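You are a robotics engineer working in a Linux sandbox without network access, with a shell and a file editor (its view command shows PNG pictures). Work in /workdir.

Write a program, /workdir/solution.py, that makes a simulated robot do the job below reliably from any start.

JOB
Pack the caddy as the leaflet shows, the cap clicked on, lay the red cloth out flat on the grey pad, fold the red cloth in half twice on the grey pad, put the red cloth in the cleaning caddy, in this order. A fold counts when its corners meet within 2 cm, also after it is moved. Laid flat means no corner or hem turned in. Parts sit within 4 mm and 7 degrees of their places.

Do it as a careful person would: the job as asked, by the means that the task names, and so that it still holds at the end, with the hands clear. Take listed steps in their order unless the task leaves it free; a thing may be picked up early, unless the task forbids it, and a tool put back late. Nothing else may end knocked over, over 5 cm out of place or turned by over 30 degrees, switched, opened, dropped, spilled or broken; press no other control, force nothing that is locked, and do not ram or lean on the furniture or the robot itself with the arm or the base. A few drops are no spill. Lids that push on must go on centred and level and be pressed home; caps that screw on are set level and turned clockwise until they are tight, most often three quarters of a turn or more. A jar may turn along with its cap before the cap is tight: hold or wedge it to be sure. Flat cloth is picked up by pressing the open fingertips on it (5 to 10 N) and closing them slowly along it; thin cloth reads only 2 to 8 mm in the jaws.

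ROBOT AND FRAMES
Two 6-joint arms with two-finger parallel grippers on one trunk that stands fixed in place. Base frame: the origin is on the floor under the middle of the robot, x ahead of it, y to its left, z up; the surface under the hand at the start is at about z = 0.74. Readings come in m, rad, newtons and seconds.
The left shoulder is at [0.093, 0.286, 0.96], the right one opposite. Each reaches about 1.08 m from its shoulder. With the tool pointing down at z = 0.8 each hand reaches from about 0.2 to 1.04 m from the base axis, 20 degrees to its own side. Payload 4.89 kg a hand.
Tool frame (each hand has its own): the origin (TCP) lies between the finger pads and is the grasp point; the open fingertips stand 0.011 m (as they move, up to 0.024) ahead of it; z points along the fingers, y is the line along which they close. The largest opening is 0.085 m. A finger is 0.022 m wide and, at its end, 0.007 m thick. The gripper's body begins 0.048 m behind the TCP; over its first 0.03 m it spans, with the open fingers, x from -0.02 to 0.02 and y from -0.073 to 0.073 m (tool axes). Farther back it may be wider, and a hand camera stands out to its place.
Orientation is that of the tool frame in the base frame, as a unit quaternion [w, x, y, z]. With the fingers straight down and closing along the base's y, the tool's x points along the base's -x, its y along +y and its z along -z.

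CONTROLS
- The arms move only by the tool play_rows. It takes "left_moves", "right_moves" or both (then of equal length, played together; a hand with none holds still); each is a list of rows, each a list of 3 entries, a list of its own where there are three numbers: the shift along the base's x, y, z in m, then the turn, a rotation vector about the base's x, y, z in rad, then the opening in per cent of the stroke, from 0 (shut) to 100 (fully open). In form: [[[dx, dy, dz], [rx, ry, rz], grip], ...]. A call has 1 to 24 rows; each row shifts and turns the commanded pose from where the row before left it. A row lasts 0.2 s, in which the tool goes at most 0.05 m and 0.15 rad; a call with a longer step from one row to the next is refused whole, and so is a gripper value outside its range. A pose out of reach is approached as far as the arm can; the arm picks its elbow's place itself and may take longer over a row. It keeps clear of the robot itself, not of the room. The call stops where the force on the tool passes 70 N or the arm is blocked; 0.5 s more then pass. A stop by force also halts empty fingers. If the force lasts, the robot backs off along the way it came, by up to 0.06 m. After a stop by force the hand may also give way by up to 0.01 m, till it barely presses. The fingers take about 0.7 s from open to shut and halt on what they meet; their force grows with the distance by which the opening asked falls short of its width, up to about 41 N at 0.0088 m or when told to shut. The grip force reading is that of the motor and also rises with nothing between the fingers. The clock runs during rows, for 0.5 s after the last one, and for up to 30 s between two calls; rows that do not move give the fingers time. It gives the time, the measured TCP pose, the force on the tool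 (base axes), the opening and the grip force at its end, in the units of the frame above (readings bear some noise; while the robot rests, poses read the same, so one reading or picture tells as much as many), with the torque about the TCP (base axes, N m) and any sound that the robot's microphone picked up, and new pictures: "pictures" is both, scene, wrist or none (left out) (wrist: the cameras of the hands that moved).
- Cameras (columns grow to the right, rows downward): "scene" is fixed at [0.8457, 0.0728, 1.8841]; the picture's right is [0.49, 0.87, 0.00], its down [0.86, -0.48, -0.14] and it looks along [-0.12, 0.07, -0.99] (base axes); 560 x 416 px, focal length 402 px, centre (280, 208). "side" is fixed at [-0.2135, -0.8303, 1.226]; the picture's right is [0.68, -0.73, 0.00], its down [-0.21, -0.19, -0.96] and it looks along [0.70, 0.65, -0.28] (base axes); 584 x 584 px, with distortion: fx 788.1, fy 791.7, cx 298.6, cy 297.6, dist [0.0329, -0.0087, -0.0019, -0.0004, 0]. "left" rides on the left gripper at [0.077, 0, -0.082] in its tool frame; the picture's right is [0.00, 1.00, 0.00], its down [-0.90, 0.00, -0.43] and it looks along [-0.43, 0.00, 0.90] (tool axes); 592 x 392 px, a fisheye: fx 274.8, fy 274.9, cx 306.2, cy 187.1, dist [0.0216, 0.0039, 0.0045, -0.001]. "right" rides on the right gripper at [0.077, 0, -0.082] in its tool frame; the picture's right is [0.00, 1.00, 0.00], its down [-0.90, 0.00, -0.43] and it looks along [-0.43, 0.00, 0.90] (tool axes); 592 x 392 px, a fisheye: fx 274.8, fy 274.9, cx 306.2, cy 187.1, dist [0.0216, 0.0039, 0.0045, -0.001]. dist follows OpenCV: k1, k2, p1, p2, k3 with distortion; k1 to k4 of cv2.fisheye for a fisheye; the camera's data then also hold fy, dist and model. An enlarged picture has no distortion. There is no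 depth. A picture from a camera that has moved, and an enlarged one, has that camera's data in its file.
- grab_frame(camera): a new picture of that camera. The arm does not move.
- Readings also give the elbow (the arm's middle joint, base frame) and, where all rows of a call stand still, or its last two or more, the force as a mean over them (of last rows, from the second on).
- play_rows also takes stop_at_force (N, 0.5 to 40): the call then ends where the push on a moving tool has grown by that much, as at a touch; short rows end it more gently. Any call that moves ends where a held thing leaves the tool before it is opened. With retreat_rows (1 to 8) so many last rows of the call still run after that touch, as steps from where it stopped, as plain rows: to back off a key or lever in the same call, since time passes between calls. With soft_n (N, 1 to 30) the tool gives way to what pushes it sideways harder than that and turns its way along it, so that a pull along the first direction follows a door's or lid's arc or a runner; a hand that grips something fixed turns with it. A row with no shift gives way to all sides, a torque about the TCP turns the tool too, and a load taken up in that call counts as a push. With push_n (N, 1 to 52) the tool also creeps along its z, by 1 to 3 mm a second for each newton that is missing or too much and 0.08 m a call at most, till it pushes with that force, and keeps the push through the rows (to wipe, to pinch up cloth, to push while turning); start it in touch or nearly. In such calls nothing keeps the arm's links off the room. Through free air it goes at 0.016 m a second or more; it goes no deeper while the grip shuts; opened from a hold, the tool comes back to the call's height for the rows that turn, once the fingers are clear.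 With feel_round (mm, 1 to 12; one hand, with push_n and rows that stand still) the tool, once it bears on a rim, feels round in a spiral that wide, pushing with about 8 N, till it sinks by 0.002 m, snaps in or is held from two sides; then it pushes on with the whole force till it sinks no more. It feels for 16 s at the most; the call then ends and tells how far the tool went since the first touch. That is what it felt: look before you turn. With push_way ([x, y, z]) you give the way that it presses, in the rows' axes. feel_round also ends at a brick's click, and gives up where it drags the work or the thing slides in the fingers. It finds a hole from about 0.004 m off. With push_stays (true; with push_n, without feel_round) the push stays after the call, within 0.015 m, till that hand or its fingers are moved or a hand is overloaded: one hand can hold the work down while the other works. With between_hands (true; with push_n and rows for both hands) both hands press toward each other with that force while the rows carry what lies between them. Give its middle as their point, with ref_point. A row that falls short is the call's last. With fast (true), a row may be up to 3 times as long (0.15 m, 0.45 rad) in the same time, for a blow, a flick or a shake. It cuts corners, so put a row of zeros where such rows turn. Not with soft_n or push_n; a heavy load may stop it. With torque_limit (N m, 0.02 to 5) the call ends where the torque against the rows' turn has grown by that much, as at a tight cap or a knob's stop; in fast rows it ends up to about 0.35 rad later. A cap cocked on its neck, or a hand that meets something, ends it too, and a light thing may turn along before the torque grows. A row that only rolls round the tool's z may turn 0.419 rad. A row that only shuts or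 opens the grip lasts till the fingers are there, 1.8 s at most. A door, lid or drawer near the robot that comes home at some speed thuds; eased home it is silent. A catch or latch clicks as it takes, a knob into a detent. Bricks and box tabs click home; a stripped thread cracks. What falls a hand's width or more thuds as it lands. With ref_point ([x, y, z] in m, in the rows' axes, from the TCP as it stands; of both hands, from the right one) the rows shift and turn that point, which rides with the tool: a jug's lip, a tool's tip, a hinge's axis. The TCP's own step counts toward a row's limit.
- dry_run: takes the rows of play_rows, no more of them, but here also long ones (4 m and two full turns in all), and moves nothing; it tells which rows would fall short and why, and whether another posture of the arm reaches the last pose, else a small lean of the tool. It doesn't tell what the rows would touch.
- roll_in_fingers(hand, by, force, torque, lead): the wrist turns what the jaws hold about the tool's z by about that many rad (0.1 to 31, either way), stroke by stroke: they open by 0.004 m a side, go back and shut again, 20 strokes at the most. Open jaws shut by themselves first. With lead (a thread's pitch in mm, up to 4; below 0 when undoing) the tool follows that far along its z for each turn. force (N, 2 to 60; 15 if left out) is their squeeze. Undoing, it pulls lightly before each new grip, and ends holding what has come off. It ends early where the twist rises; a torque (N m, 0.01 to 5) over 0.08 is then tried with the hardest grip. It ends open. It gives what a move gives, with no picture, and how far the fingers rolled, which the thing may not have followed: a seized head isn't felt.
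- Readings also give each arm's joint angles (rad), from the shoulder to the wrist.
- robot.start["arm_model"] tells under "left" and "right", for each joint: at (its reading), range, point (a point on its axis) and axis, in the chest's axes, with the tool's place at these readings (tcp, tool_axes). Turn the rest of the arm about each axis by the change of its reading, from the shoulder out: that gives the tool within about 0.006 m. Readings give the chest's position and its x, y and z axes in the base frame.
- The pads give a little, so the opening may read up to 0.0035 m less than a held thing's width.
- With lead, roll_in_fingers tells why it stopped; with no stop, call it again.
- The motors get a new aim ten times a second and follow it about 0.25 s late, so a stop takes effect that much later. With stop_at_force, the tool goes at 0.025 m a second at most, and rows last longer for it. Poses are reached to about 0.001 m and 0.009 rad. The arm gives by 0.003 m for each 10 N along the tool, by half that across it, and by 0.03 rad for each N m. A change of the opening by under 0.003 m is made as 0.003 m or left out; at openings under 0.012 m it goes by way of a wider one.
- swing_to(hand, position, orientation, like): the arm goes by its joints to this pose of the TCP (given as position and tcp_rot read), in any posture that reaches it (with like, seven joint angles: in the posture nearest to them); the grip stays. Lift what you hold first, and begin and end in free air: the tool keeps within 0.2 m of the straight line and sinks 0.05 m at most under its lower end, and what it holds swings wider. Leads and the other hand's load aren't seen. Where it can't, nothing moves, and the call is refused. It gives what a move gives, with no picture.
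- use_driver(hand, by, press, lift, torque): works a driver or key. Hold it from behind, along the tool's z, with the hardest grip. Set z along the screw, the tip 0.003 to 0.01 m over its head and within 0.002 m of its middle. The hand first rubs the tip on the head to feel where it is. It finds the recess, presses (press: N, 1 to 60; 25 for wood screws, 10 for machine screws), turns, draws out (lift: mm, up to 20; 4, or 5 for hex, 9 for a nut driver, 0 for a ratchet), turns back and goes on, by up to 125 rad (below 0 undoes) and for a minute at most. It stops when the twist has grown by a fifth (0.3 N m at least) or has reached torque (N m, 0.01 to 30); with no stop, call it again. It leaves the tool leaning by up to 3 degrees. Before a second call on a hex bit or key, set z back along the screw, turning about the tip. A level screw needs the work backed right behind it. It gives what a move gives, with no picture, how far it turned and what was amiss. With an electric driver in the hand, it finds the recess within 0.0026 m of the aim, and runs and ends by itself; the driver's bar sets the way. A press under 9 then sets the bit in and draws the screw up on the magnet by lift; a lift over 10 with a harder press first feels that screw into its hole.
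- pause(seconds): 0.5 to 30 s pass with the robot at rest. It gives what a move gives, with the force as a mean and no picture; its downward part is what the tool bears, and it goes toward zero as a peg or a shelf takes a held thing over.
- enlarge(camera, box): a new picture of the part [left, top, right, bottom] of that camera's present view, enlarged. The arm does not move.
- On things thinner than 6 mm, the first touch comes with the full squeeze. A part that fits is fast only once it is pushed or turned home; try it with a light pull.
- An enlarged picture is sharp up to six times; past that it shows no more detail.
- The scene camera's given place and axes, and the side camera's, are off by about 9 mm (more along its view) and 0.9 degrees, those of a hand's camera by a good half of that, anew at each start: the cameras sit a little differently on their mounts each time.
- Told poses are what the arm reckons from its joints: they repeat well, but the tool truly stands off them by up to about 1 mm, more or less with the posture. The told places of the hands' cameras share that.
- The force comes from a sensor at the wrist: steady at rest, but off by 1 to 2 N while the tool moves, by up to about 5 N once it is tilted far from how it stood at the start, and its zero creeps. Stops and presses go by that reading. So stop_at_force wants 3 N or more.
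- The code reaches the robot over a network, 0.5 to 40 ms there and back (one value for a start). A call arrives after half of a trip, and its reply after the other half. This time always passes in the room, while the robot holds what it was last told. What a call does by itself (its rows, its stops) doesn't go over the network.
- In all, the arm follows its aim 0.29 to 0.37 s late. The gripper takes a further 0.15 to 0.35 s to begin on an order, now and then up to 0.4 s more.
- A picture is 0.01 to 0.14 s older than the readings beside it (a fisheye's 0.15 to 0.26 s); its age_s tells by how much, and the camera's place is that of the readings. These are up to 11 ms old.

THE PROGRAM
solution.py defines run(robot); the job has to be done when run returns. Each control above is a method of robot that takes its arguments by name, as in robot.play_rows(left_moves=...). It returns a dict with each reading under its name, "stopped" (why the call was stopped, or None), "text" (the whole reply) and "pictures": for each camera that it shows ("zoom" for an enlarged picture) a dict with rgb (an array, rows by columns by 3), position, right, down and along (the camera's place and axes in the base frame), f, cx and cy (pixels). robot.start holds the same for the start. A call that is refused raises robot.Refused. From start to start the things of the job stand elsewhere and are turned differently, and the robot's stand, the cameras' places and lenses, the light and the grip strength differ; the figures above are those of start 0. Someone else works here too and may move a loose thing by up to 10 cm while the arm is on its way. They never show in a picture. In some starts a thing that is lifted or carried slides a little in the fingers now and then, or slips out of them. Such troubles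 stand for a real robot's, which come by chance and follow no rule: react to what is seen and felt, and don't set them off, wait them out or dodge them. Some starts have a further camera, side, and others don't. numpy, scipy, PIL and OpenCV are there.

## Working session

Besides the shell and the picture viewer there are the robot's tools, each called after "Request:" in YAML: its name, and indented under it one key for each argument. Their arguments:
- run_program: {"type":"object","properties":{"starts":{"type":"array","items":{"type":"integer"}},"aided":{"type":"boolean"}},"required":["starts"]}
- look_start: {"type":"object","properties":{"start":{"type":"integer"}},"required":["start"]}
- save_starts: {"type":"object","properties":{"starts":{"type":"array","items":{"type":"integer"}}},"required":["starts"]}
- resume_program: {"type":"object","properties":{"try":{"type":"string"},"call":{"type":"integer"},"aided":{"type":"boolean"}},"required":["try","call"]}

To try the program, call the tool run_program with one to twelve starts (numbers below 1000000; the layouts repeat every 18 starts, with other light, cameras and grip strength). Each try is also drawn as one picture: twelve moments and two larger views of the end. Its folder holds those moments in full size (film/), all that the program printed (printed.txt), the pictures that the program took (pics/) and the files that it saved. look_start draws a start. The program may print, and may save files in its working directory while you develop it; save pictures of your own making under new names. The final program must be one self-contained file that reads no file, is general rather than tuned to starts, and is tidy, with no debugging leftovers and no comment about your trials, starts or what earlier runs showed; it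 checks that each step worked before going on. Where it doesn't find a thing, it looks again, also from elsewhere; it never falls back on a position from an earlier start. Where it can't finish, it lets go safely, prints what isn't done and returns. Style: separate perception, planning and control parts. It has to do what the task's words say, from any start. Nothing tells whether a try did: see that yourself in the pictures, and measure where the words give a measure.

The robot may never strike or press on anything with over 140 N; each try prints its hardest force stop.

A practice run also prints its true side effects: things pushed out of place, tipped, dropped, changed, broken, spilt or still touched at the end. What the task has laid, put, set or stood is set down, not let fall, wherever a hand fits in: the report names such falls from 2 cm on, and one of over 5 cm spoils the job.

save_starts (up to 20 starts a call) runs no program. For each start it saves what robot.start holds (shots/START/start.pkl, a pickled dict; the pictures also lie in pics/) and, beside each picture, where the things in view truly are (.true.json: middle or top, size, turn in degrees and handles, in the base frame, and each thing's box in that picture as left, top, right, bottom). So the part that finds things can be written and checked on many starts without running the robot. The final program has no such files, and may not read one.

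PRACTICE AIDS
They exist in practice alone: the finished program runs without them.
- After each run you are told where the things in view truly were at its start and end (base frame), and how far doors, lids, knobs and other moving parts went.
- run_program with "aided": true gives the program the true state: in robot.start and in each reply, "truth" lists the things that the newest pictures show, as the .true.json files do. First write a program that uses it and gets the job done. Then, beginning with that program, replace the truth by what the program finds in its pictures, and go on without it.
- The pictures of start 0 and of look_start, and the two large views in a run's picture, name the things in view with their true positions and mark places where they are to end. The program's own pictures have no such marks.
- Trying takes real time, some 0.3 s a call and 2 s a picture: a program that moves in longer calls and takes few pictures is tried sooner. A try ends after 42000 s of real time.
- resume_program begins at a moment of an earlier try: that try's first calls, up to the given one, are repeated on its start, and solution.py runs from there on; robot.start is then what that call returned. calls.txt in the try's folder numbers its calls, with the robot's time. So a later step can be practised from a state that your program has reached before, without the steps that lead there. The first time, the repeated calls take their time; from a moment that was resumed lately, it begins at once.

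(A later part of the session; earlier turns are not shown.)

```bash
cd /workdir/dev; cat src/40_cloth.py; cat dbg.py
```

```text
# ======================================================================================
# Perception: the cloth
# ======================================================================================

CLOTH_SIDE = 0.296


def disc(radius):
    return cv2.getStructuringElement(cv2.MORPH_ELLIPSE, (2 * radius + 1,) * 2)


class Edge:
    """A stretch of the cloth's outline, with a point for each millimetre and the cloth on its left."""

    def __init__(self, line, merit=0.0):
        self.line, self.merit = line, merit
        self.length = Sheet.STEP * (len(line) - 1)

    def at(self, run):
        """The point this far along, and the way out of the cloth there."""
        index = int(np.clip(run / Sheet.STEP, 0, len(self.line) - 1))
        near = self.line[max(index - 22, 0):index + 23]
        return self.line[index], np.cross(unit(near[-1] - near[0]), UP)


class Sheet:
    """The cloth as one view shows it, laid onto a level plane."""

    STEP = 0.001

    def __init__(self, view, centre, size, table):
        self.plan = Plan(centre, size, self.STEP)
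        self.rgb = cv2.GaussianBlur(self.plan.picture(view), (0, 0), 0.8)
        self.colours = Colours(self.rgb)
        self.seen = self.plan.seen(view) & within(table, self.plan.points, -0.004)
        self.mask = self.segment()
        self.area = self.mask.sum() * self.STEP ** 2
        self.outline = np.zeros((0, 3))
        if self.area:
            contour = cv2.findContours(self.mask, cv2.RETR_EXTERNAL, cv2.CHAIN_APPROX_NONE)[0][0]
            self.outline = self.evenly(self.plan.point(contour[:, 0]))

    def segment(self):
        """The checks that are red or pink, and the white ones among and beside them."""
        colours = self.colours
        pink = cv2.morphologyEx((colours.pink & self.seen).astype(np.uint8), cv2.MORPH_OPEN, disc(1))
        labels, count = ndimage.label(cv2.morphologyEx(pink, cv2.MORPH_CLOSE, disc(10)))
        sizes = np.bincount(labels.ravel(), minlength=2)[1:]
        if sizes.max() * self.STEP ** 2 < 0.001:
            return np.zeros_like(pink)
        core = ndimage.binary_fill_holes(labels == 1 + sizes.argmax()).astype(np.uint8)
        weight = (core & pink).astype(np.float32)
        red = self.rgb[..., 0]
        usual = cv2.blur(red * weight, (61, 61)) / (cv2.blur(weight, (61, 61)) + 1e-6)
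        white = ((red > 0.72 * usual) & (colours.redness > -0.1) & ~colours.wood & ~colours.yellow
                 & (cv2.dilate(core, disc(22)) > 0) & self.seen)
        mask = cv2.morphologyEx((white | (weight > 0)).astype(np.uint8), cv2.MORPH_OPEN, disc(1))
        mask = cv2.morphologyEx(mask | cv2.erode(core, disc(5)), cv2.MORPH_CLOSE, disc(2))
        labels, _ = ndimage.label(mask)
        return ndimage.binary_fill_holes(
            labels == 1 + np.bincount(labels.ravel())[1:].argmax()).astype(np.uint8)

    def evenly(self, points):
        """A closed line, smoothed, counterclockwise and with a point for each millimetre."""
        points = ndimage.gaussian_filter1d(points, 1.2, axis=0, mode="wrap")
        if np.cross(points - points.mean(0), np.roll(points, -1, 0) - points)[:, 2].sum() < 0:
            points = points[::-1]
        points = np.vstack([points, points[:1]])
        run = np.append(0.0, np.cumsum(np.linalg.norm(np.diff(points, axis=0), axis=1)))
        return np.column_stack([np.interp(np.arange(0, run[-1], self.STEP), run, c) for c in points.T])

    def bends(self, reach=16):
        """By how much the outline turns left round each of its points."""
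        line = self.outline
        ahead, behind = np.roll(line, -reach, 0) - line, line - np.roll(line, reach, 0)
        return np.arctan2(np.cross(behind, ahead)[:, 2], (behind * ahead).sum(1))

    def alignment(self):
        """0 to 1 for each point of the outline: how well the checks run along it, as at a hem."""
        line = ndimage.gaussian_filter1d(self.outline, 6, axis=0, mode="wrap")
        inward = np.cross(UP, np.roll(line, -1, 0) - np.roll(line, 1, 0))
        inward /= np.linalg.norm(inward, axis=1, keepdims=True)
        cells = self.plan.cell(line[:, None] + np.arange(0.003, 0.0245, self.STEP)[:, None] * inward[:, None])
        strip = cv2.remap(self.colours.redness.astype(np.float32), *np.float32(cells.transpose(2, 0, 1)),
                          cv2.INTER_LINEAR)

        def along(values):
            return ndimage.uniform_filter1d(values, 43, axis=0, mode="wrap")

        base = along(strip).mean(1) ** 2
        stripes = along(strip).var(1) * np.maximum(along(strip.mean(1) ** 2) - base, 0.0)
        return 2 * np.sqrt(stripes) / (along((strip ** 2).mean(1)) - base + 1e-9)

    def hems(self):
        """Stretches of the outline that are hems rather than folds, the best first."""
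        count, bends = len(self.outline), self.bends()
        peaks = (bends == ndimage.maximum_filter1d(bends, 21, mode="wrap")) & (bends > 0.55)
        worth = np.clip(self.alignment() - 0.55, -0.2, 0.25) / 0.25
        worth[peaks & (bends > 1.15) | (bends < -1.0)] = -count
        line, peaks, hems = np.vstack([self.outline] * 3), np.flatnonzero(np.tile(peaks, 3)), []
        first, size = np.meshgrid(np.arange(count, 2 * count, 2), np.arange(60, min(300, count // 2), 2))
        early, late = line[first + 30] - line[first], line[first + size] - line[first + size - 30]
        straight = (early * late).sum(-1) > 0.15 * (early ** 2).sum(-1)
        while first.size:
            total = np.cumsum(np.tile(worth, 3))
            merits = np.where(straight, total[first + size] - total[first - 1], 0.0)
            if merits.max() < 25:
                break
            a, b = first.flat[merits.argmax()], (first + size).flat[merits.argmax()]
            worth[np.arange(a, b) % count] = -count
            a = min(peaks[(peaks > a - 36) & (peaks < a + 10)], key=lambda i: abs(i - a), default=a)
            b = min(peaks[(peaks < b + 36) & (peaks > b - 10)], key=lambda i: abs(i - b), default=b)
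            hems.append(Edge(line[a:b + 1], self.STEP * merits.max()))
        return hems

    def ends(self, way):
        """Where the cloth's outline lies farthest against and along a direction."""
        depth = ndimage.gaussian_filter1d(self.outline @ way, 8, mode="wrap")
        return self.outline[depth.argmin()], self.outline[depth.argmax()]

    def depth(self, points):
        """How far inside the outline the points lie; below zero outside."""
        cells = np.clip(self.plan.cell(points).round().astype(int), 0, len(self.mask) - 1)
        return (np.where(self.mask[cells[:, 1], cells[:, 0]] > 0, 1.0, -1.0)
                * cdist(np.asarray(points)[:, :2], self.outline[:, :2]).min(1))


class Quad:
    """Four straight edges fitted to a sheet's outline; edge i runs from corner i to the next."""

    def __init__(self, sheet):
        line = sheet.outline
        middle, _, angle = cv2.minAreaRect((1000 * line[:, :2]).astype(np.float32))
        middle = at_height(np.array(middle) / 1000, sheet.plan.z)
        self.outs, offsets = [], []
        for quarter in range(4):
            out = heading(wrap(math.radians(angle), math.pi / 2) + quarter * math.pi / 2)
            depth, across = (line - middle) @ out, (line - middle) @ np.cross(UP, out)
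            near = (depth > 0.6 * depth.max()) & (np.abs(across) < 0.85 * np.abs(across).max())
            depth, across, weights = depth[near], across[near], np.ones(near.sum())
            for scale in (0.008, 0.004, 0.002, 0.002):
                slope, offset = np.polyfit(across, depth, 1, w=weights)
                inside = offset + slope * across - depth
                weights = 1 / (1 + (inside / np.where(inside > 0, scale, 2 * scale)) ** 2)
            self.outs.append(unit(out - slope * np.cross(UP, out)))
            offsets.append(self.outs[-1] @ (middle + offset * out))
        self.corners = np.array([at_height(np.linalg.solve(
            [self.outs[i - 1][:2], self.outs[i][:2]], [offsets[i - 1], offsets[i]]), middle[2])
            for i in range(4)])
        self.middle = self.corners.mean(0)
        self.lengths = np.linalg.norm(np.roll(self.corners, -1, 0) - self.corners, axis=1)
        self.blunt = cdist(self.corners, line).min(1)
        inside = np.array(offsets) - line @ np.transpose(self.outs)
        self.dents = np.array([inside[inside.argmin(1) == i, i].max(initial=0.0) for i in range(4)])
        self.bulge = -inside.min()
import pickle, time, traceback
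np.set_printoptions(precision=4, suppress=True, linewidth=170)
T0 = time.time(); TRUE = {}; NPIC = [0]; LASTPIC = [0]
def log(*a):
    with open('log.txt', 'a') as f: print(*a, file=f)
def keep(name, obj): pickle.dump(obj, open(name + '.pkl', 'wb'))
def note(reply):
    for t in reply.get('truth', []) or []:
        TRUE[t['name'], 'centre' in t] = t
def truth(name, centre=True): return TRUE.get((name, centre))
def pictured(rig, cam, reply):
    note(reply); NPIC[0] += 1; LASTPIC[0] = next(iter(reply["pictures"].values()))
LIMIT = [700]
def played(rig, paths, count, options):
    r = rig.reading
    if r['time_s'] > LIMIT[0]: raise RuntimeError('time limit')
    extra = [l[:170] for l in r['text'].split('\n') if l.strip() and not l.startswith(('left_', 'right_', 'chest', 'time_s', 'left joints', 'right joints', 'stopped', 'truth'))]
    log('    t%.1f' % r['time_s'], count, {k: v for k, v in options.items() if k != 'push_way'} or '', *['%s %s gap %.1f gf %.0f F %s' % (h[0], rig.pose(h).p, 1000 * rig.gap(h), r[h + '_grip_force'], rig.force(h).round(1)) for h in paths], 'STOP ' + r['stopped'][:130] if r['stopped'] else '', extra or '')
def off(rig, part, pose):
    t = truth(part.name)
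    if not t: return ''
    return 'err %s tilt %.1f/%s' % (((pose.p - t['centre']) * 1000).round(1), math.degrees(math.acos(min(1, abs(pose.R[2, 2])))), t.get('tilt'))
def caddy_off(rig, pose):
    t = truth('cleaning caddy')
    if not t: return ''
    return 'err %s yaw %.1f/%s' % (((pose.raised(0.021).p - t['centre']) * 1000).round(1), math.degrees(bearing(pose.R[:, 0])), t.get('yaw'))
def told(s):
    r = s.room
    log('overview caddy', caddy_off(s.rig, r.caddy), 'heap', r.heap and (r.heap.pose.p, r.heap.half), *['\n    %s %s' % (p.name, off(s.rig, p, q)) for p, q in r.loose.items()])
def where(rig, hand, part, tag):
    ld = rig.loads[hand]
    log('  at', tag, 'seat off', ((rig.pose(hand) @ ld[1]).p - rig.room.seat(part).p) * 1000 if ld else (rig.pose(hand).p - rig.room.seat(part).p) * 1000, 'T', rig.reading[hand + '_ft_torque'])
def checkpoint(rig, name):
    r = rig.room
    keep('cp_' + name, dict(cams={n: (c.correction.p, c.correction.R, c.gains) for n, c in rig.cameras.items()}, pad=(r.pad.p, r.pad.R), outline=r.outline, **({'caddy': (r.caddy.p, r.caddy.R)} if r.caddy else {}), packed=[p.name for p in r.packed], t=rig.reading['time_s']))
    log('CHECKPOINT', name, 't', rig.reading['time_s'], 'pics', NPIC[0], 'real', round(time.time() - T0))
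def resumed(robot, cp):
    """rig for a resumed run; cp is a checkpoint pickle"""
    d = pickle.load(open(cp, 'rb'))
    robot.start['pictures'] = {}
    for n in HANDS + ('scene',):
        r = robot.grab_frame(camera=n); note(r); robot.start['pictures'][n] = r['pictures'][n]
    room = Room(); rig = Rig(robot, room); survey = Survey(rig, room)
    for n, (p, R, g) in d['cams'].items():
        rig.cameras[n].correction = Pose(p, R); rig.cameras[n].gains = g
    room.pad = Pose(*d['pad']); room.packed = {p for p in PARTS if p.name in d['packed']}
    scene = View(rig.cameras['scene'], robot.start['pictures']['scene'], np.vstack([rig.balls(h) for h in HANDS]))
    room.outline = d.get('outline', None)
    if room.outline is None: room.outline = spot_table(scene, room.table)
    room.leaflet = spot_leaflet(scene, room.pad); room.caddy = Pose(*d['caddy']) if 'caddy' in d else Caddy.spot(scene, room.table)
    for h in HANDS:
        if rig.gap(h) < 0.008: rig.asked[h] = 0.0
    return room, rig, survey
NSHEET = [0]
def true_corners(rig):
    t = truth('red cloth')
    return (np.array(t['own_corners']), t['lies_open']) if t and 'own_corners' in t else (np.zeros((0, 3)), 0)
def sheet_seen(rig, S, tag=''):
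    tc, opened = true_corners(rig); NSHEET[0] += 1
    im = np.clip(S.rgb * 200 / np.percentile(S.rgb[S.mask > 0], 95), 0, 255).astype(np.uint8).copy()
    cv2.polylines(im, [S.plan.cell(S.outline).round().astype(np.int32)], True, (255, 255, 0), 1)
    im = np.ascontiguousarray(im.transpose(1, 0, 2)[::-1, ::-1]); H, W = im.shape[:2]
    def px(p): c = S.plan.cell(p); return (int(W - 1 - c[1]), int(H - 1 - c[0]))
    for e, col in zip(S.hems(), [(0, 255, 0), (255, 160, 0), (60, 60, 255)]): cv2.polylines(im, [np.array([px(p) for p in e.line], np.int32)], False, col, 2)
    keep('sheet%02d' % NSHEET[0], dict(rgb=S.rgb.astype(np.float16), seen=S.seen, origin=S.plan.origin, z=S.plan.z, true=tc))
    for p in tc: cv2.circle(im, px(p), 4, (0, 255, 255), 2)
    cv2.putText(im, '%s %.0f%% true %.0f t%.0f' % (tag, 100 * S.area / CLOTH_SIDE ** 2, 100 * opened if opened <= 1.5 else opened, rig.reading['time_s']), (5, 22), 0, 0.7, (255, 255, 0), 2)
    cv2.imwrite('sheet%02d.png' % NSHEET[0], im[..., ::-1])
    log('SHEET', NSHEET[0], tag, 'area %.3f' % (S.area / CLOTH_SIDE ** 2), 'true', opened, (1000 * tc).round().astype(int).tolist(), 'hems', ['%.0f/%.0f' % (1000 * e.length, 1000 * e.merit) for e in S.hems()], 't%.0f' % rig.reading['time_s'], 'real', round(time.time() - T0))
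def side_shot(rig, p, size=0.5):
    try:
        r = rig.robot.grab_frame(camera='side') if 'side' not in SIDE else None
        if r: SIDE['side'] = r['pictures']['side']
        q = SIDE['side']; L = Lens(q); e = told_pose(q); u = L.pixels(e.inverse().apply(p)); h = L.f[0] * size / 2 / np.linalg.norm(p - e.p)
        u = np.clip(u, h, L.size - h); r = rig.robot.enlarge(camera='side', box=[int(v) for v in (*(u - h), *(u + h))]); note(r); return r
    except Exception as ex:
        r = rig.robot.grab_frame(camera='scene'); note(r); return r
SIDE = {}
def tips_vs_corners(rig, hands):
    tc, _ = true_corners(rig); out = []
    for h in hands:
        tip = rig.pose(h) @ Pose([0, 0, 0.024])
        if len(tc):
            k = np.linalg.norm(tc - tip.p, axis=1).argmin(); out.append('%s gap %.1f gf %.0f corner%d in tool %s' % (h[0], 1000 * rig.gap(h), rig.squeeze(h), k, (1000 * tip.inverse().apply(tc[k])).round(0)))
        else: out.append('%s gap %.1f gf %.0f' % (h[0], 1000 * rig.gap(h), rig.squeeze(h)))
    return out
def pinched(rig, holds):
    log('  PINCHED', ['%s gap %.1f gf %.0f' % (h[0], 1000 * rig.gap(h), rig.squeeze(h)) for h in holds])
def planned(f, c):
    log('  PLAN cost %.1f way %s' % (c.cost, c.way.round(1)), 'FLIP' * getattr(c, 'flip', 0), *['%s %s yaw %.2f lean %.2f draw %.0f -> %s swing %.2f lean %.2f' % (h[0], x.p.round(3), x.yaw, np.linalg.norm(x.tilt), 1000 * x.draw, c.end[h].p.round(3), c.end[h].yaw - x.yaw, np.linalg.norm(c.end[h].tilt)) for h, x in c.start.items()])
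    fn = 'sheet%02d.png' % f.shown if hasattr(f, 'shown') else None
    if fn:
        im = cv2.imread(fn); H, W = im.shape[:2]
        def px(p): q = f.sheet.plan.cell(p); return (int(W - 1 - q[1]), int(H - 1 - q[0]))
        for x in c.start.values():
            o = x.opened().p
            for s in (1, -1): cv2.line(im, px(o + s * 0.024 * x.line + 0.011 * heading(x.yaw)), px(o + s * 0.024 * x.line - 0.011 * heading(x.yaw)), (255, 0, 255), 5)
        cv2.imwrite(fn, im)
def hung(rig, span):
    m = (rig.pose('left').p + rig.pose('right').p) / 2; m = m if m[0] > 0.5 else rig.room.pad.p
    r = side_shot(rig, at_height(m, (m[2] + 0.74) / 2), 0.55 if m[2] > 1 else 0.4); NSHEET[0] += 1
    cv2.imwrite('sheet%02d.png' % NSHEET[0], next(iter(r['pictures'].values()))['rgb'][..., ::-1])
    log('  HUNG span %.3f' % span, *tips_vs_corners(rig, HANDS), [rig.force(h).round(1) for h in HANDS])
NTIP = [0]; TIPS = [True]
def tipshot(rig, hands, tag, dz=0.0, size=0.09):
    if not TIPS[0]: return
    for h in hands:
        p = rig.pose(h).apply([0, 0, 0.022]) + dz * UP
        rig.zoom(h, p, size); NTIP[0] += 1
        cv2.imwrite('tip%02d_%03d_%s_%s.png' % (NSHEET[0], NTIP[0], h[0], tag), LASTPIC[0]['rgb'][..., ::-1])
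def corners_now(rig, tag):
    rig.rest(); note(rig.robot.grab_frame(camera='scene')); tc, o = true_corners(rig)
    log('  CORNERS', tag, 't%.0f' % rig.reading['time_s'], o, (tc * 1000).round().astype(int).tolist()); return tc
def quad_seen(f, tag):
    sheet = f.inspect(); q = Quad(sheet); sheet_seen(f.rig, sheet, tag); f.sheet = sheet; f.shown = NSHEET[0]
    log('  QUAD', (q.corners[:, :2] * 1000).round().astype(int).tolist(), 'len', (q.lengths * 1000).round(), 'blunt', (q.blunt * 1000).round(), 'dents', (q.dents * 1000).round(), 'bulge %.0f' % (1000 * q.bulge))
    return q
def balance(rig, h):
    q = rig.pose(h); F = rig.force(h); T = np.array(rig.reading[h + '_ft_torque'])
    return 'F %.1f off %.0f z %.4f' % (F[2], 1000 * (T @ q.R[:, 0]) / -max(F[2], 1), q.apply([0, 0, finger_reach(rig.gap(h))])[2])
def corner_spread(rig):
    tc, o = true_corners(rig); d = cdist(tc, tc)
    return 'pairs 01 %.0f 12 %.0f 23 %.0f 30 %.0f 02 %.0f 13 %.0f' % tuple(1000 * d[a, b] for a, b in ((0, 1), (1, 2), (2, 3), (3, 0), (0, 2), (1, 3)))
def shot(rig, tag, p=None, size=0.3):
    rig.rest(); r = side_shot(rig, rig.room.pad.p + 0.03 * UP if p is None else p, size); NTIP[0] += 1
    cv2.imwrite('tip%02d_%03d_side_%s.png' % (NSHEET[0], NTIP[0], tag), next(iter(r['pictures'].values()))['rgb'][..., ::-1])
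    tc, o = true_corners(rig); log('  SHOT', tag, o, (tc * 1000).round().astype(int).tolist(), truth('red cloth').get('top_z'), ['%s gap %.1f gf %.0f' % (h[0], 1000 * rig.gap(h), rig.squeeze(h)) for h in HANDS])
```

```bash
cd /workdir/dev; cat src/00_head.py src/10_geom.py src/70_ctl.py src/55_room.py src/50_kin.py
```

```text
"""Pack the cleaning caddy, then spread, fold and stow the red cloth."""

import copy
import functools
import heapq
import itertools
import math

import cv2
import numpy as np
from scipy import ndimage
from scipy.spatial import ConvexHull
from scipy.spatial.distance import cdist
from scipy.spatial.transform import Rotation

HANDS = ("left", "right")
STROKE = 0.085
UP = np.array([0.0, 0.0, 1.0])


class Trouble(Exception):
    """A step cannot go on as planned."""


class Stopped(Trouble):
    """The robot ended a motion early."""
# ======================================================================================
# Geometry
# ======================================================================================

def unit(v):
    v = np.asarray(v, float)
    return v / max(np.linalg.norm(v), 1e-12)


def turn(vector):
    """Rotation matrix of a rotation vector."""
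    return cv2.Rodrigues(np.asarray(vector, float))[0]


def turn_between(a, b):
    """Rotation vector, in base axes, that takes orientation a to orientation b."""
    return Rotation.from_matrix(b @ a.T).as_rotvec()


def wrap(angle, period=2 * math.pi):
    return (angle + period / 2) % period - period / 2


def heading(angle):
    return np.array([math.cos(angle), math.sin(angle), 0.0])


def bearing(v):
    return math.atan2(v[1], v[0])


def at_height(point, z):
    return np.array([point[0], point[1], z], float)


def tool_axes(yaw=0.0, lean=0.0):
    """Fingers down and closing across the heading yaw, leaning toward it by lean."""
    return turn(UP * yaw) @ turn([0.0, -lean, 0.0]) @ np.diag([-1.0, 1.0, -1.0])


class Pose:
    """A position p and an orientation R."""

    def __init__(self, p, R=None):
        self.p = np.array(p, float)
        self.R = np.eye(3) if R is None else np.array(R, float)

    def __matmul__(self, other):
        return Pose(self.p + self.R @ other.p, self.R @ other.R)

    def inverse(self):
        return Pose(-self.R.T @ self.p, self.R.T)

    def apply(self, points):
        return np.asarray(points, float) @ self.R.T + self.p

    def shifted(self, shift):
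        return Pose(self.p + shift, self.R)

    def raised(self, height):
        return self.shifted(UP * height)

    def nudged(self, change):
        """Shifted by change[:3] and turned by change[3:], both in the parent's axes."""
        return Pose(self.p + change[:3], turn(change[3:6]) @ self.R)

    def toward(self, other, part):
        return Pose(self.p + part * (other.p - self.p),
                    turn(part * turn_between(self.R, other.R)) @ self.R)


class Box:
    """An obstacle; a round one is a cylinder about its own z."""

    def __init__(self, pose, size, is_round=False):
        self.pose, self.half, self.round = pose, np.array(size, float) / 2, is_round


class Boxes:
    """Several boxes, stacked so that many points are tested at once."""

    def __init__(self, boxes):
        self.p = np.reshape([b.pose.p for b in boxes], (-1, 3))
        self.R = np.reshape([b.pose.R for b in boxes], (-1, 3, 3))
        self.half = np.reshape([b.half for b in boxes], (-1, 3))
        self.round = np.array([b.round for b in boxes], bool)

    def local(self, points):
        return (np.reshape(points, (1, -1, 3)) - self.p[:, None]) @ self.R

    def distances(self, points):
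        """From each point to the nearest box; below zero inside."""
        local = np.abs(self.local(points))
        local[self.round, :, 0] = np.linalg.norm(local[self.round, :, :2], axis=-1)
        local[self.round, :, 1] = 0.0
        beyond = local - self.half[:, None]
        return (np.linalg.norm(np.maximum(beyond, 0), axis=-1)
                + np.minimum(beyond.max(-1), 0)).min(0, initial=1.0)

    def gap(self, balls):
        return float((self.distances(balls[:, :3]) - balls[:, 3]).min())

    def hide(self, eye, points):
        """Which of the points lie inside a box, or behind one as seen from the eye."""
        start = self.local(eye)
        way = self.local(points) - start
        way[np.abs(way) < 1e-9] = 1e-9
        a, b = ((side * self.half[:, None] - start) / way for side in (1, -1))
        enters, leaves = np.minimum(a, b).max(-1), np.maximum(a, b).min(-1)
        return ((enters < np.minimum(leaves, 1.0)) & (leaves > 0)).any(0)
# ======================================================================================
# Control: the robot's motions and senses
# ======================================================================================

ROW_SHIFT, ROW_TURN, ROWS_PER_CALL = 0.046, 0.144, 24
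PARKING = {"left": Pose([0.45, 0.5, 1.05], tool_axes()), "right": Pose([0.45, -0.5, 1.05], tool_axes())}


def other_hand(hand):
    return HANDS[hand == HANDS[0]]


class Rig:
    """Keeps the newest readings, turns poses into rows and takes the pictures."""

    def __init__(self, robot, room):
        self.robot, self.room = robot, room
        self.reading = robot.start
        chest = np.array(robot.start["chest position"])
        self.arms = {h: ArmModel(robot.start["arm_model"][h], chest) for h in HANDS}
        self.cameras = {name: Camera(name, robot.start["pictures"][name],
                                     self.pose(name) if name in HANDS else None)
                        for name in HANDS + ("scene",)}
        self.asked = {h: self.gap(h) for h in HANDS}
        self.loads = dict.fromkeys(HANDS)
        self.still = True

    def pose(self, hand):
        w, x, y, z = self.reading[hand + "_tcp_rot"]
        return Pose(self.reading[hand + "_position"], Rotation.from_quat([x, y, z, w]).as_matrix())

    def gap(self, hand):
        return self.reading[hand + "_finger_gap"]

    def force(self, hand):
        return np.array(self.reading[hand + "_wrist_force"])

    def squeeze(self, hand):
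        return self.reading[hand + "_grip_force"]

    def heard(self, *sounds):
        return any(line.startswith("heard") and sound in line
                   for line in self.reading["text"].splitlines() for sound in sounds)

    def balls(self, hand):
        return self.arms[hand].balls(self.pose(hand), self.gap(hand))

    def play(self, paths, gaps=None, **options):
        """Plays one row for each pose of the hands' paths; tells whether a touch ended it."""
        count = len(next(iter(paths.values())))
        gaps = {h: np.broadcast_to((gaps or {}).get(h, self.asked[h]), count) for h in paths}
        last = {h: self.pose(h) for h in paths}
        for hand, path in paths.items():
            if not all(self.arms[hand].reaches(pose, 0.001) for pose in path):
                raise Trouble("the %s hand cannot reach along its path" % hand)
        for first in range(0, count, ROWS_PER_CALL):
            moves = {}
            for hand, path in paths.items():
                rows = []
                for i in range(first, min(first + ROWS_PER_CALL, count)):
                    self.asked[hand] = float(np.clip(gaps[hand][i], 0.0, STROKE))
                    rows.append([(path[i].p - last[hand].p).tolist(),
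                                 turn_between(last[hand].R, path[i].R).tolist(),
                                 100.0 * self.asked[hand] / STROKE])
                    last[hand] = path[i]
                moves[hand + "_moves"] = rows
            self.reading, self.still = self.robot.play_rows(**moves, **options), False
            played(self, paths, count, options)  #D
            reason = self.reading["stopped"]
            if reason and ("as much as was asked" in reason
                           or "feel_round" in options and "left the tool" not in reason):
                return True
            if reason:
                raise Stopped(reason)
        return False

    def move(self, goals, gaps=None, step=ROW_SHIFT, **options):
        """Moves the hands together along straight lines through their lists of poses."""
        goals = {h: [self.pose(h)] + (g if isinstance(g, list) else [g]) for h, g in goals.items()}
        paths = {h: [] for h in goals}
        for leg in range(1, len(next(iter(goals.values())))):
            count = 1
            for poses in goals.values():
                a, b = poses[leg - 1], poses[leg]
                count = max(count, math.ceil(np.linalg.norm(b.p - a.p) / step),
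                            math.ceil(np.linalg.norm(turn_between(a.R, b.R)) / ROW_TURN))
            for hand, poses in goals.items():
                paths[hand] += [poses[leg - 1].toward(poses[leg], (i + 1) / count)
                                for i in range(count)]
        return self.play(paths, gaps, **options)

    def grip(self, gaps, rows=1, **options):
        """Takes the fingers to these openings, in so many rows."""
        return self.play({h: [self.pose(h)] * rows for h in gaps},
                         {h: np.linspace(self.asked[h], g, rows + 1)[1:] for h, g in gaps.items()},
                         **options)

    def travel(self, hand, goal, gap=None):
        """Takes the hand, with what it holds, round the obstacles to the goal."""
        widest = max(self.gap(hand), gap or 0.0)
        route = plan_route(self.arms[hand], self.pose(hand), goal, widest, self.room,
                           self.balls(other_hand(hand)), self.loads[hand])
        self.move({hand: route}, None if gap is None else {hand: gap})

    def park(self, *hands):
        """Takes the hands out of each other's way and out of the scene camera's view."""
        for hand in sorted(hands or HANDS, key=lambda h: self.pose(h).p[0]):
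            if np.linalg.norm(self.pose(hand).p - PARKING[hand].p) > 0.01:
                self.travel(hand, PARKING[hand])

    def rest(self, seconds=0.5):
        self.reading, self.still = self.robot.pause(seconds=seconds), True

    def view(self, camera, take, key):
        if not self.still:
            self.rest()
        balls = [self.balls(hand) for hand in HANDS if hand != camera]
        if camera in HANDS:
            tool, own = self.pose(camera), placed_balls(self.pose(camera), self.gap(camera))
            balls.append(own[tool.inverse().apply(own[:, :3])[:, 2] > -0.06])
        blockers = np.vstack(balls) + [0.0, 0.0, 0.0, 0.002]
        reply = take()
        pictured(self, camera, reply)  #D
        return View(self.cameras[camera], reply["pictures"][key], blockers)

    def look(self, camera):
        return self.view(camera, lambda: self.robot.grab_frame(camera=camera), camera)

    def zoom(self, camera, point, size):
        """An enlarged view that is about this high (m) at the point."""
        own = self.cameras[camera]
        eye = (self.pose(camera) @ own.mount if camera in HANDS else own.mount) @ own.correction
        shape = np.array([1.0, 1.0]) if camera in HANDS else own.lens.size / own.lens.size[1]
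        half = min(own.lens.f[0] * math.atan(size / 2 / np.linalg.norm(point - eye.p)), 190.0) * shape
        middle = np.clip(own.lens.pixels(eye.inverse().apply(point)), half, own.lens.size - half)
        box = [int(v) for v in np.concatenate([middle - half, middle + half])]
        return self.view(camera, lambda: self.robot.enlarge(camera=camera, box=box), "zoom")
SLIDE = 0.03


class Room:
    """What stands where, as far as it is known."""

    SEATS = {part: Pose(socket + UP * (middle - Caddy.SOCKET_DEPTH), turn(UP * math.pi / 2))
             for part, socket, middle in ((BOTTLE, Caddy.ROUND_SOCKET, 0.063),
                                          (CAP, Caddy.ROUND_SOCKET, 0.116),
                                          (ERASER, Caddy.WIDE_SOCKET, 0.0425),
                                          (BRUSH, Caddy.SMALL_SOCKET, 0.0675))}

    def __init__(self):
        self.pad = self.caddy = self.leaflet = self.heap = self.outline = None
        self.loose = {}
        self.packed = set()

    @property
    def table(self):
        return self.pad.p[2] - Pad.THICKNESS

    @property
    def brink(self):
        """How far before the pad's middle the table ends."""
        runs = np.arange(Pad.SIDE / 2, 0.4, 0.002)
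        return runs[within(self.outline, self.pad.apply(np.outer(runs, [-1.0, 0.0, 0.0])))].max(initial=runs[0])

    def seat(self, part):
        return self.caddy @ self.SEATS[part]

    def level_at(self, points):
        """Height of the table, the pad or the caddy under the points."""
        level = np.where((np.abs(self.pad.inverse().apply(points)[..., :2]) < Pad.SIDE / 2).all(-1),
                         self.pad.p[2], self.table)
        if self.caddy is None:
            return level
        local = self.caddy.inverse().apply(points)[..., :2]
        floor = np.where(local[..., 0] > Caddy.SIZE[0] / 2 - Caddy.BLOCK, Caddy.HEIGHT, Caddy.FLOOR)
        return np.where((np.abs(local) < np.array(Caddy.SIZE) / 2).all(-1), self.table + floor, level)

    def part_boxes(self, without=None):
        poses = {**self.loose, **{part: self.seat(part) for part in self.packed}}
        return [box for part, pose in poses.items() if part is not without
                for box in part.boxes(pose)]

    def boxes(self, without=None, cloth=True):
        """All that stands up from the table."""
        return (self.part_boxes(without) + ([] if self.caddy is None else Caddy.boxes(self.caddy))
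                + [box for box in (self.leaflet, self.heap if cloth else None) if box is not None])


def glide(arm, a, b):
    """Close poses from a to b, along which the wrist stays inside its range."""
    tilt = np.cross(a.R[:, 2], b.R[:, 2])
    tilt = unit(tilt) * math.atan2(np.linalg.norm(tilt), a.R[:, 2] @ b.R[:, 2])
    first, last = arm.roll(a), arm.roll(b)

    def between(count):
        return [arm.rolled(a.p + t * (b.p - a.p), turn(t * tilt) @ a.R[:, 2], first + t * (last - first))
                for t in np.arange(count + 1) / count]

    rough = between(8)
    swing = max(np.linalg.norm(turn_between(p.R, q.R)) for p, q in zip(rough, rough[1:])) * 8
    return between(max(1, math.ceil(np.linalg.norm(b.p - a.p) / 0.038), math.ceil(swing / 0.125)))[1:]


def plan_route(arm, start, goal, gap, room, other_arm, load=None):
    """A path from start to goal that keeps clear and low; load is (part, its pose in the tool)."""
    boxes = Boxes(room.boxes(without=load and load[0]))

    def clearance(pose):
        balls = arm.balls(pose, gap)
        if load:
            balls = np.vstack([balls, load[0].balls_at((pose @ load[1]).raised(-SLIDE / 2))])
        return min(boxes.gap(balls), (balls[:, 2] - balls[:, 3]).min() - room.pad.p[2],
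                   ball_gap(balls, other_arm) - 0.01)

    def lifted(pose, height):
        return arm.drawn_in(Pose(at_height(pose.p, height), pose.R))

    def least_height(pose, margin):
        return next((z for z in np.arange(pose.p[2], 1.3, 0.015)
                     if clearance(lifted(pose, z)) > margin), np.inf)

    def route(track, margin):
        """The track, raised over what is in its way."""
        needs = [min(margin, at_start + 0.25 * np.linalg.norm(q.p - start.p),
                     at_goal + 0.25 * np.linalg.norm(q.p - goal.p)) for q in track]
        heights = np.array([least_height(q, need) for q, need in zip(track, needs)])
        if not np.isfinite(heights).all():
            return None
        bumps = np.where(heights > [q.p[2] for q in track], heights, 0.0)
        apart = np.abs(np.subtract.outer(*[np.arange(len(track))] * 2))
        heights = np.maximum(heights, (bumps - 0.025 * np.maximum(apart - 1, 0)).max(1))
        path = [start] + [lifted(q, z) for q, z in zip(track, heights)] + [goal]
        needs = [at_start] + needs + [at_goal]
        for a, b, need in zip(path, path[1:], np.minimum(needs[:-1], needs[1:])):
            if not arm.reaches(b, 0.003) or clearance(a.toward(b, 0.5)) < min(need, 0.012) - 0.002:
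                return None
        return [b for a, b in zip(path, path[1:])
                if np.linalg.norm(b.p - a.p) + np.abs(b.R - a.R).max() > 1e-4] or [goal]

    at_start, at_goal = clearance(start) - 0.002, clearance(goal) - 0.002
    direct = [start] + glide(arm, start, goal)
    hubs = [arm.drawn_in(direct[len(direct) // 2], inward) for inward in (0.12, 0.25)]
    tracks = [direct] + [[start] + glide(arm, start, hub) + glide(arm, hub, goal) for hub in hubs]
    for margin in (0.028, 0.012):
        routes = []
        for track in tracks:
            routes += filter(None, [route(track, margin)])
            if routes and not load:
                break
        if routes:
            return min(routes, key=lambda r: sum(q.p[2] - room.table for q in r))
    raise Trouble("no free way for the hand")


def plan_look(arm, mount, target, distance, room, yaws=(0.0, 0.6, -0.6, 1.2, -1.2), leans=None):
    """A pose from which the hand's camera looks at the target from this far; None if there is none."""
    boxes = Boxes(room.boxes())
    for lean in np.arange(-0.2, 0.9, 0.1) if leans is None else leans:
        for yaw in yaws:
            R = tool_axes(arm.outward(target) + yaw, lean)
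            pose = Pose(target - R @ (distance * mount.R[:, 2] + mount.p), R)
            if arm.reaches(pose, 0.02) and boxes.gap(arm.balls(pose, STROKE)) > 0.035:
                return pose
    return None
# ======================================================================================
# Planning: what the arms reach and what they would touch
# ======================================================================================

def finger_reach(gap):
    """How far the fingertips stand ahead of the TCP at this opening."""
    return 0.024 - 0.013 * (min(gap, STROKE) / STROKE) ** 2.4


@functools.lru_cache(maxsize=64)
def hand_balls(gap):
    """Balls (x, y, z, radius) that fill the gripper and its camera, in tool axes."""
    tip, side = finger_reach(gap), gap / 2
    balls = [(0.0, 0.0, z, 0.041) for z in (-0.095, -0.13, -0.17, -0.21, -0.25)]
    balls += [(0.084, 0.0, -0.095, 0.024), (0.055, 0.0, -0.11, 0.014), (-0.04, 0.0, -0.085, 0.02),
              (0.0, 0.0, -0.068, 0.022)]
    for y in (1, -1):
        for x in (0.006, -0.006):
            balls += [(x, y * (side + 0.004), tip - back, 0.005) for back in (0.005, 0.014)]
        balls += [(0.0, y * (side + 0.007), tip - 0.03, 0.012),
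                  (0.0, y * (side + 0.014), tip - 0.05, 0.017),
                  (0.0, y * (0.034 + side * 0.5), -0.055, 0.02),
                  (0.0, y * 0.048, -0.08, 0.022)]
    return np.array(balls)


def placed_balls(tool, gap):
    balls = hand_balls(round(gap, 3))
    return np.column_stack([tool.apply(balls[:, :3]), balls[:, 3]])


def ball_gap(a, b):
    """The least free distance between two sets of balls."""
    if not len(a) or not len(b):
        return 1.0
    return float((cdist(a[:, :3], b[:, :3]) - a[:, 3:] - b[:, 3]).min())


class ArmModel:
    """Closed-form posture of one arm for a tool pose, with the elbow up."""

    def __init__(self, model, chest):
        point, axis = np.array(model["point"]), np.array(model["axis"])
        across = unit(axis[1])
        in_plane = np.eye(3) - np.outer(across, across)
        self.base = chest + point[0]
        self.offset = (point[5] - point[0]) @ across
        self.upper = np.linalg.norm(in_plane @ (point[3] - point[1]))
        self.fore = np.linalg.norm(in_plane @ (point[4] - point[3]))
        self.link = abs((point[6] - point[5]) @ unit(axis[5]))
        self.hand = abs((np.array(model["tcp"]) - point[5]) @ unit(axis[6]))
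        self.roll_limit = model["range"][6][1]

    def wrist(self, pose):
        """The wrist's place, its link's direction, the axis across the arm, the forearm's end."""
        ax, ay, az = pose.R[:, 2]
        wrist = pose.p - self.hand * pose.R[:, 2] - self.base
        radius = max(math.hypot(wrist[0], wrist[1]), abs(self.offset) + 1e-3)
        swing = bearing(wrist) - math.asin(self.offset / radius)
        cx, cy = -math.sin(swing), math.cos(swing)
        link = np.array([-az * cy, az * cx, ax * cy - ay * cx])
        across = np.array([cx, cy, 0.0])
        return wrist, link, across, wrist - self.link * unit(link) - self.offset * across

    def posture(self, pose):
        """Spare length of the arm (m), roll of the wrist, its bend off the singular pose."""
        _, link, _, joint = self.wrist(pose)
        roll = math.atan2(link @ pose.R[:, 1], -link @ pose.R[:, 0])
        return self.upper + self.fore - np.linalg.norm(joint), roll, np.linalg.norm(link)

    def roll(self, pose):
        return self.posture(pose)[1]

    def reaches(self, pose, spare=0.012):
        left, roll, bend = self.posture(pose)
        return spare < left < 0.55 and abs(roll) < self.roll_limit - 0.05 and bend > 0.35

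    def balls(self, pose, gap):
        """Balls that fill the hand, the wrist and the arm."""
        wrist, link, across, joint = self.wrist(pose)
        link = unit(link)
        span = min(np.linalg.norm(joint), self.upper + self.fore - 1e-6)
        along = (span ** 2 + self.upper ** 2 - self.fore ** 2) / (2 * span)
        elbow = unit(joint) * along + np.cross(unit(joint), across) * math.sqrt(
            max(self.upper ** 2 - along ** 2, 0.0))
        inward = self.offset * across
        bend = wrist - self.link * link
        links = ((wrist, bend - 0.02 * link, 0.042, 4), (bend, joint - 0.15 * inward, 0.042, 5),
                 (joint, elbow, 0.045, 9), (elbow, elbow + inward * 1.1, 0.062, 4),
                 (elbow + inward, inward, 0.06, 7))
        parts = [np.column_stack([np.linspace(a, b, n) + self.base, np.full(n, r)])
                 for a, b, r, n in links]
        return np.vstack([placed_balls(pose, gap)] + parts)

    def rolled(self, point, along, roll):
        """The pose at this point, with the fingers along this direction and the wrist at this roll."""
        link = unit(self.wrist(Pose(point, np.column_stack([along] * 3)))[1])
        x = -math.cos(roll) * link - math.sin(roll) * np.cross(along, link)
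        return Pose(point, np.column_stack([x, np.cross(along, x), along]))

    def drawn_in(self, pose, least=0.0):
        """The pose, shifted toward the arm's base by that much or as far as it takes to reach it."""
        spare, roll, _ = self.posture(pose)
        if spare > 0.006 and not least:
            return pose
        inward = unit(at_height(self.base - pose.p, 0.0))
        for shift in np.arange(least, 0.5, 0.01):
            near = self.rolled(pose.p + shift * inward, pose.R[:, 2], roll)
            if self.posture(near)[0] > 0.006:
                break
        return near

    def outward(self, point):
        """The heading in which the hand points when the arm stretches to this point."""
        away = np.asarray(point)[:2] - self.base[:2]
        return bearing(away) - 0.5 * math.asin(self.offset / np.linalg.norm(away))

    def easy_pose(self, point, yaw=None, least=0.0, spare=0.02):
        """The most upright pose at this point that the arm reaches."""
        yaw = self.outward(point) if yaw is None else yaw
        for lean in np.arange(least, 1.45, 0.03):
            pose = Pose(point, tool_axes(yaw, lean))
            if self.reaches(pose, spare):
                return pose
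        return None
```

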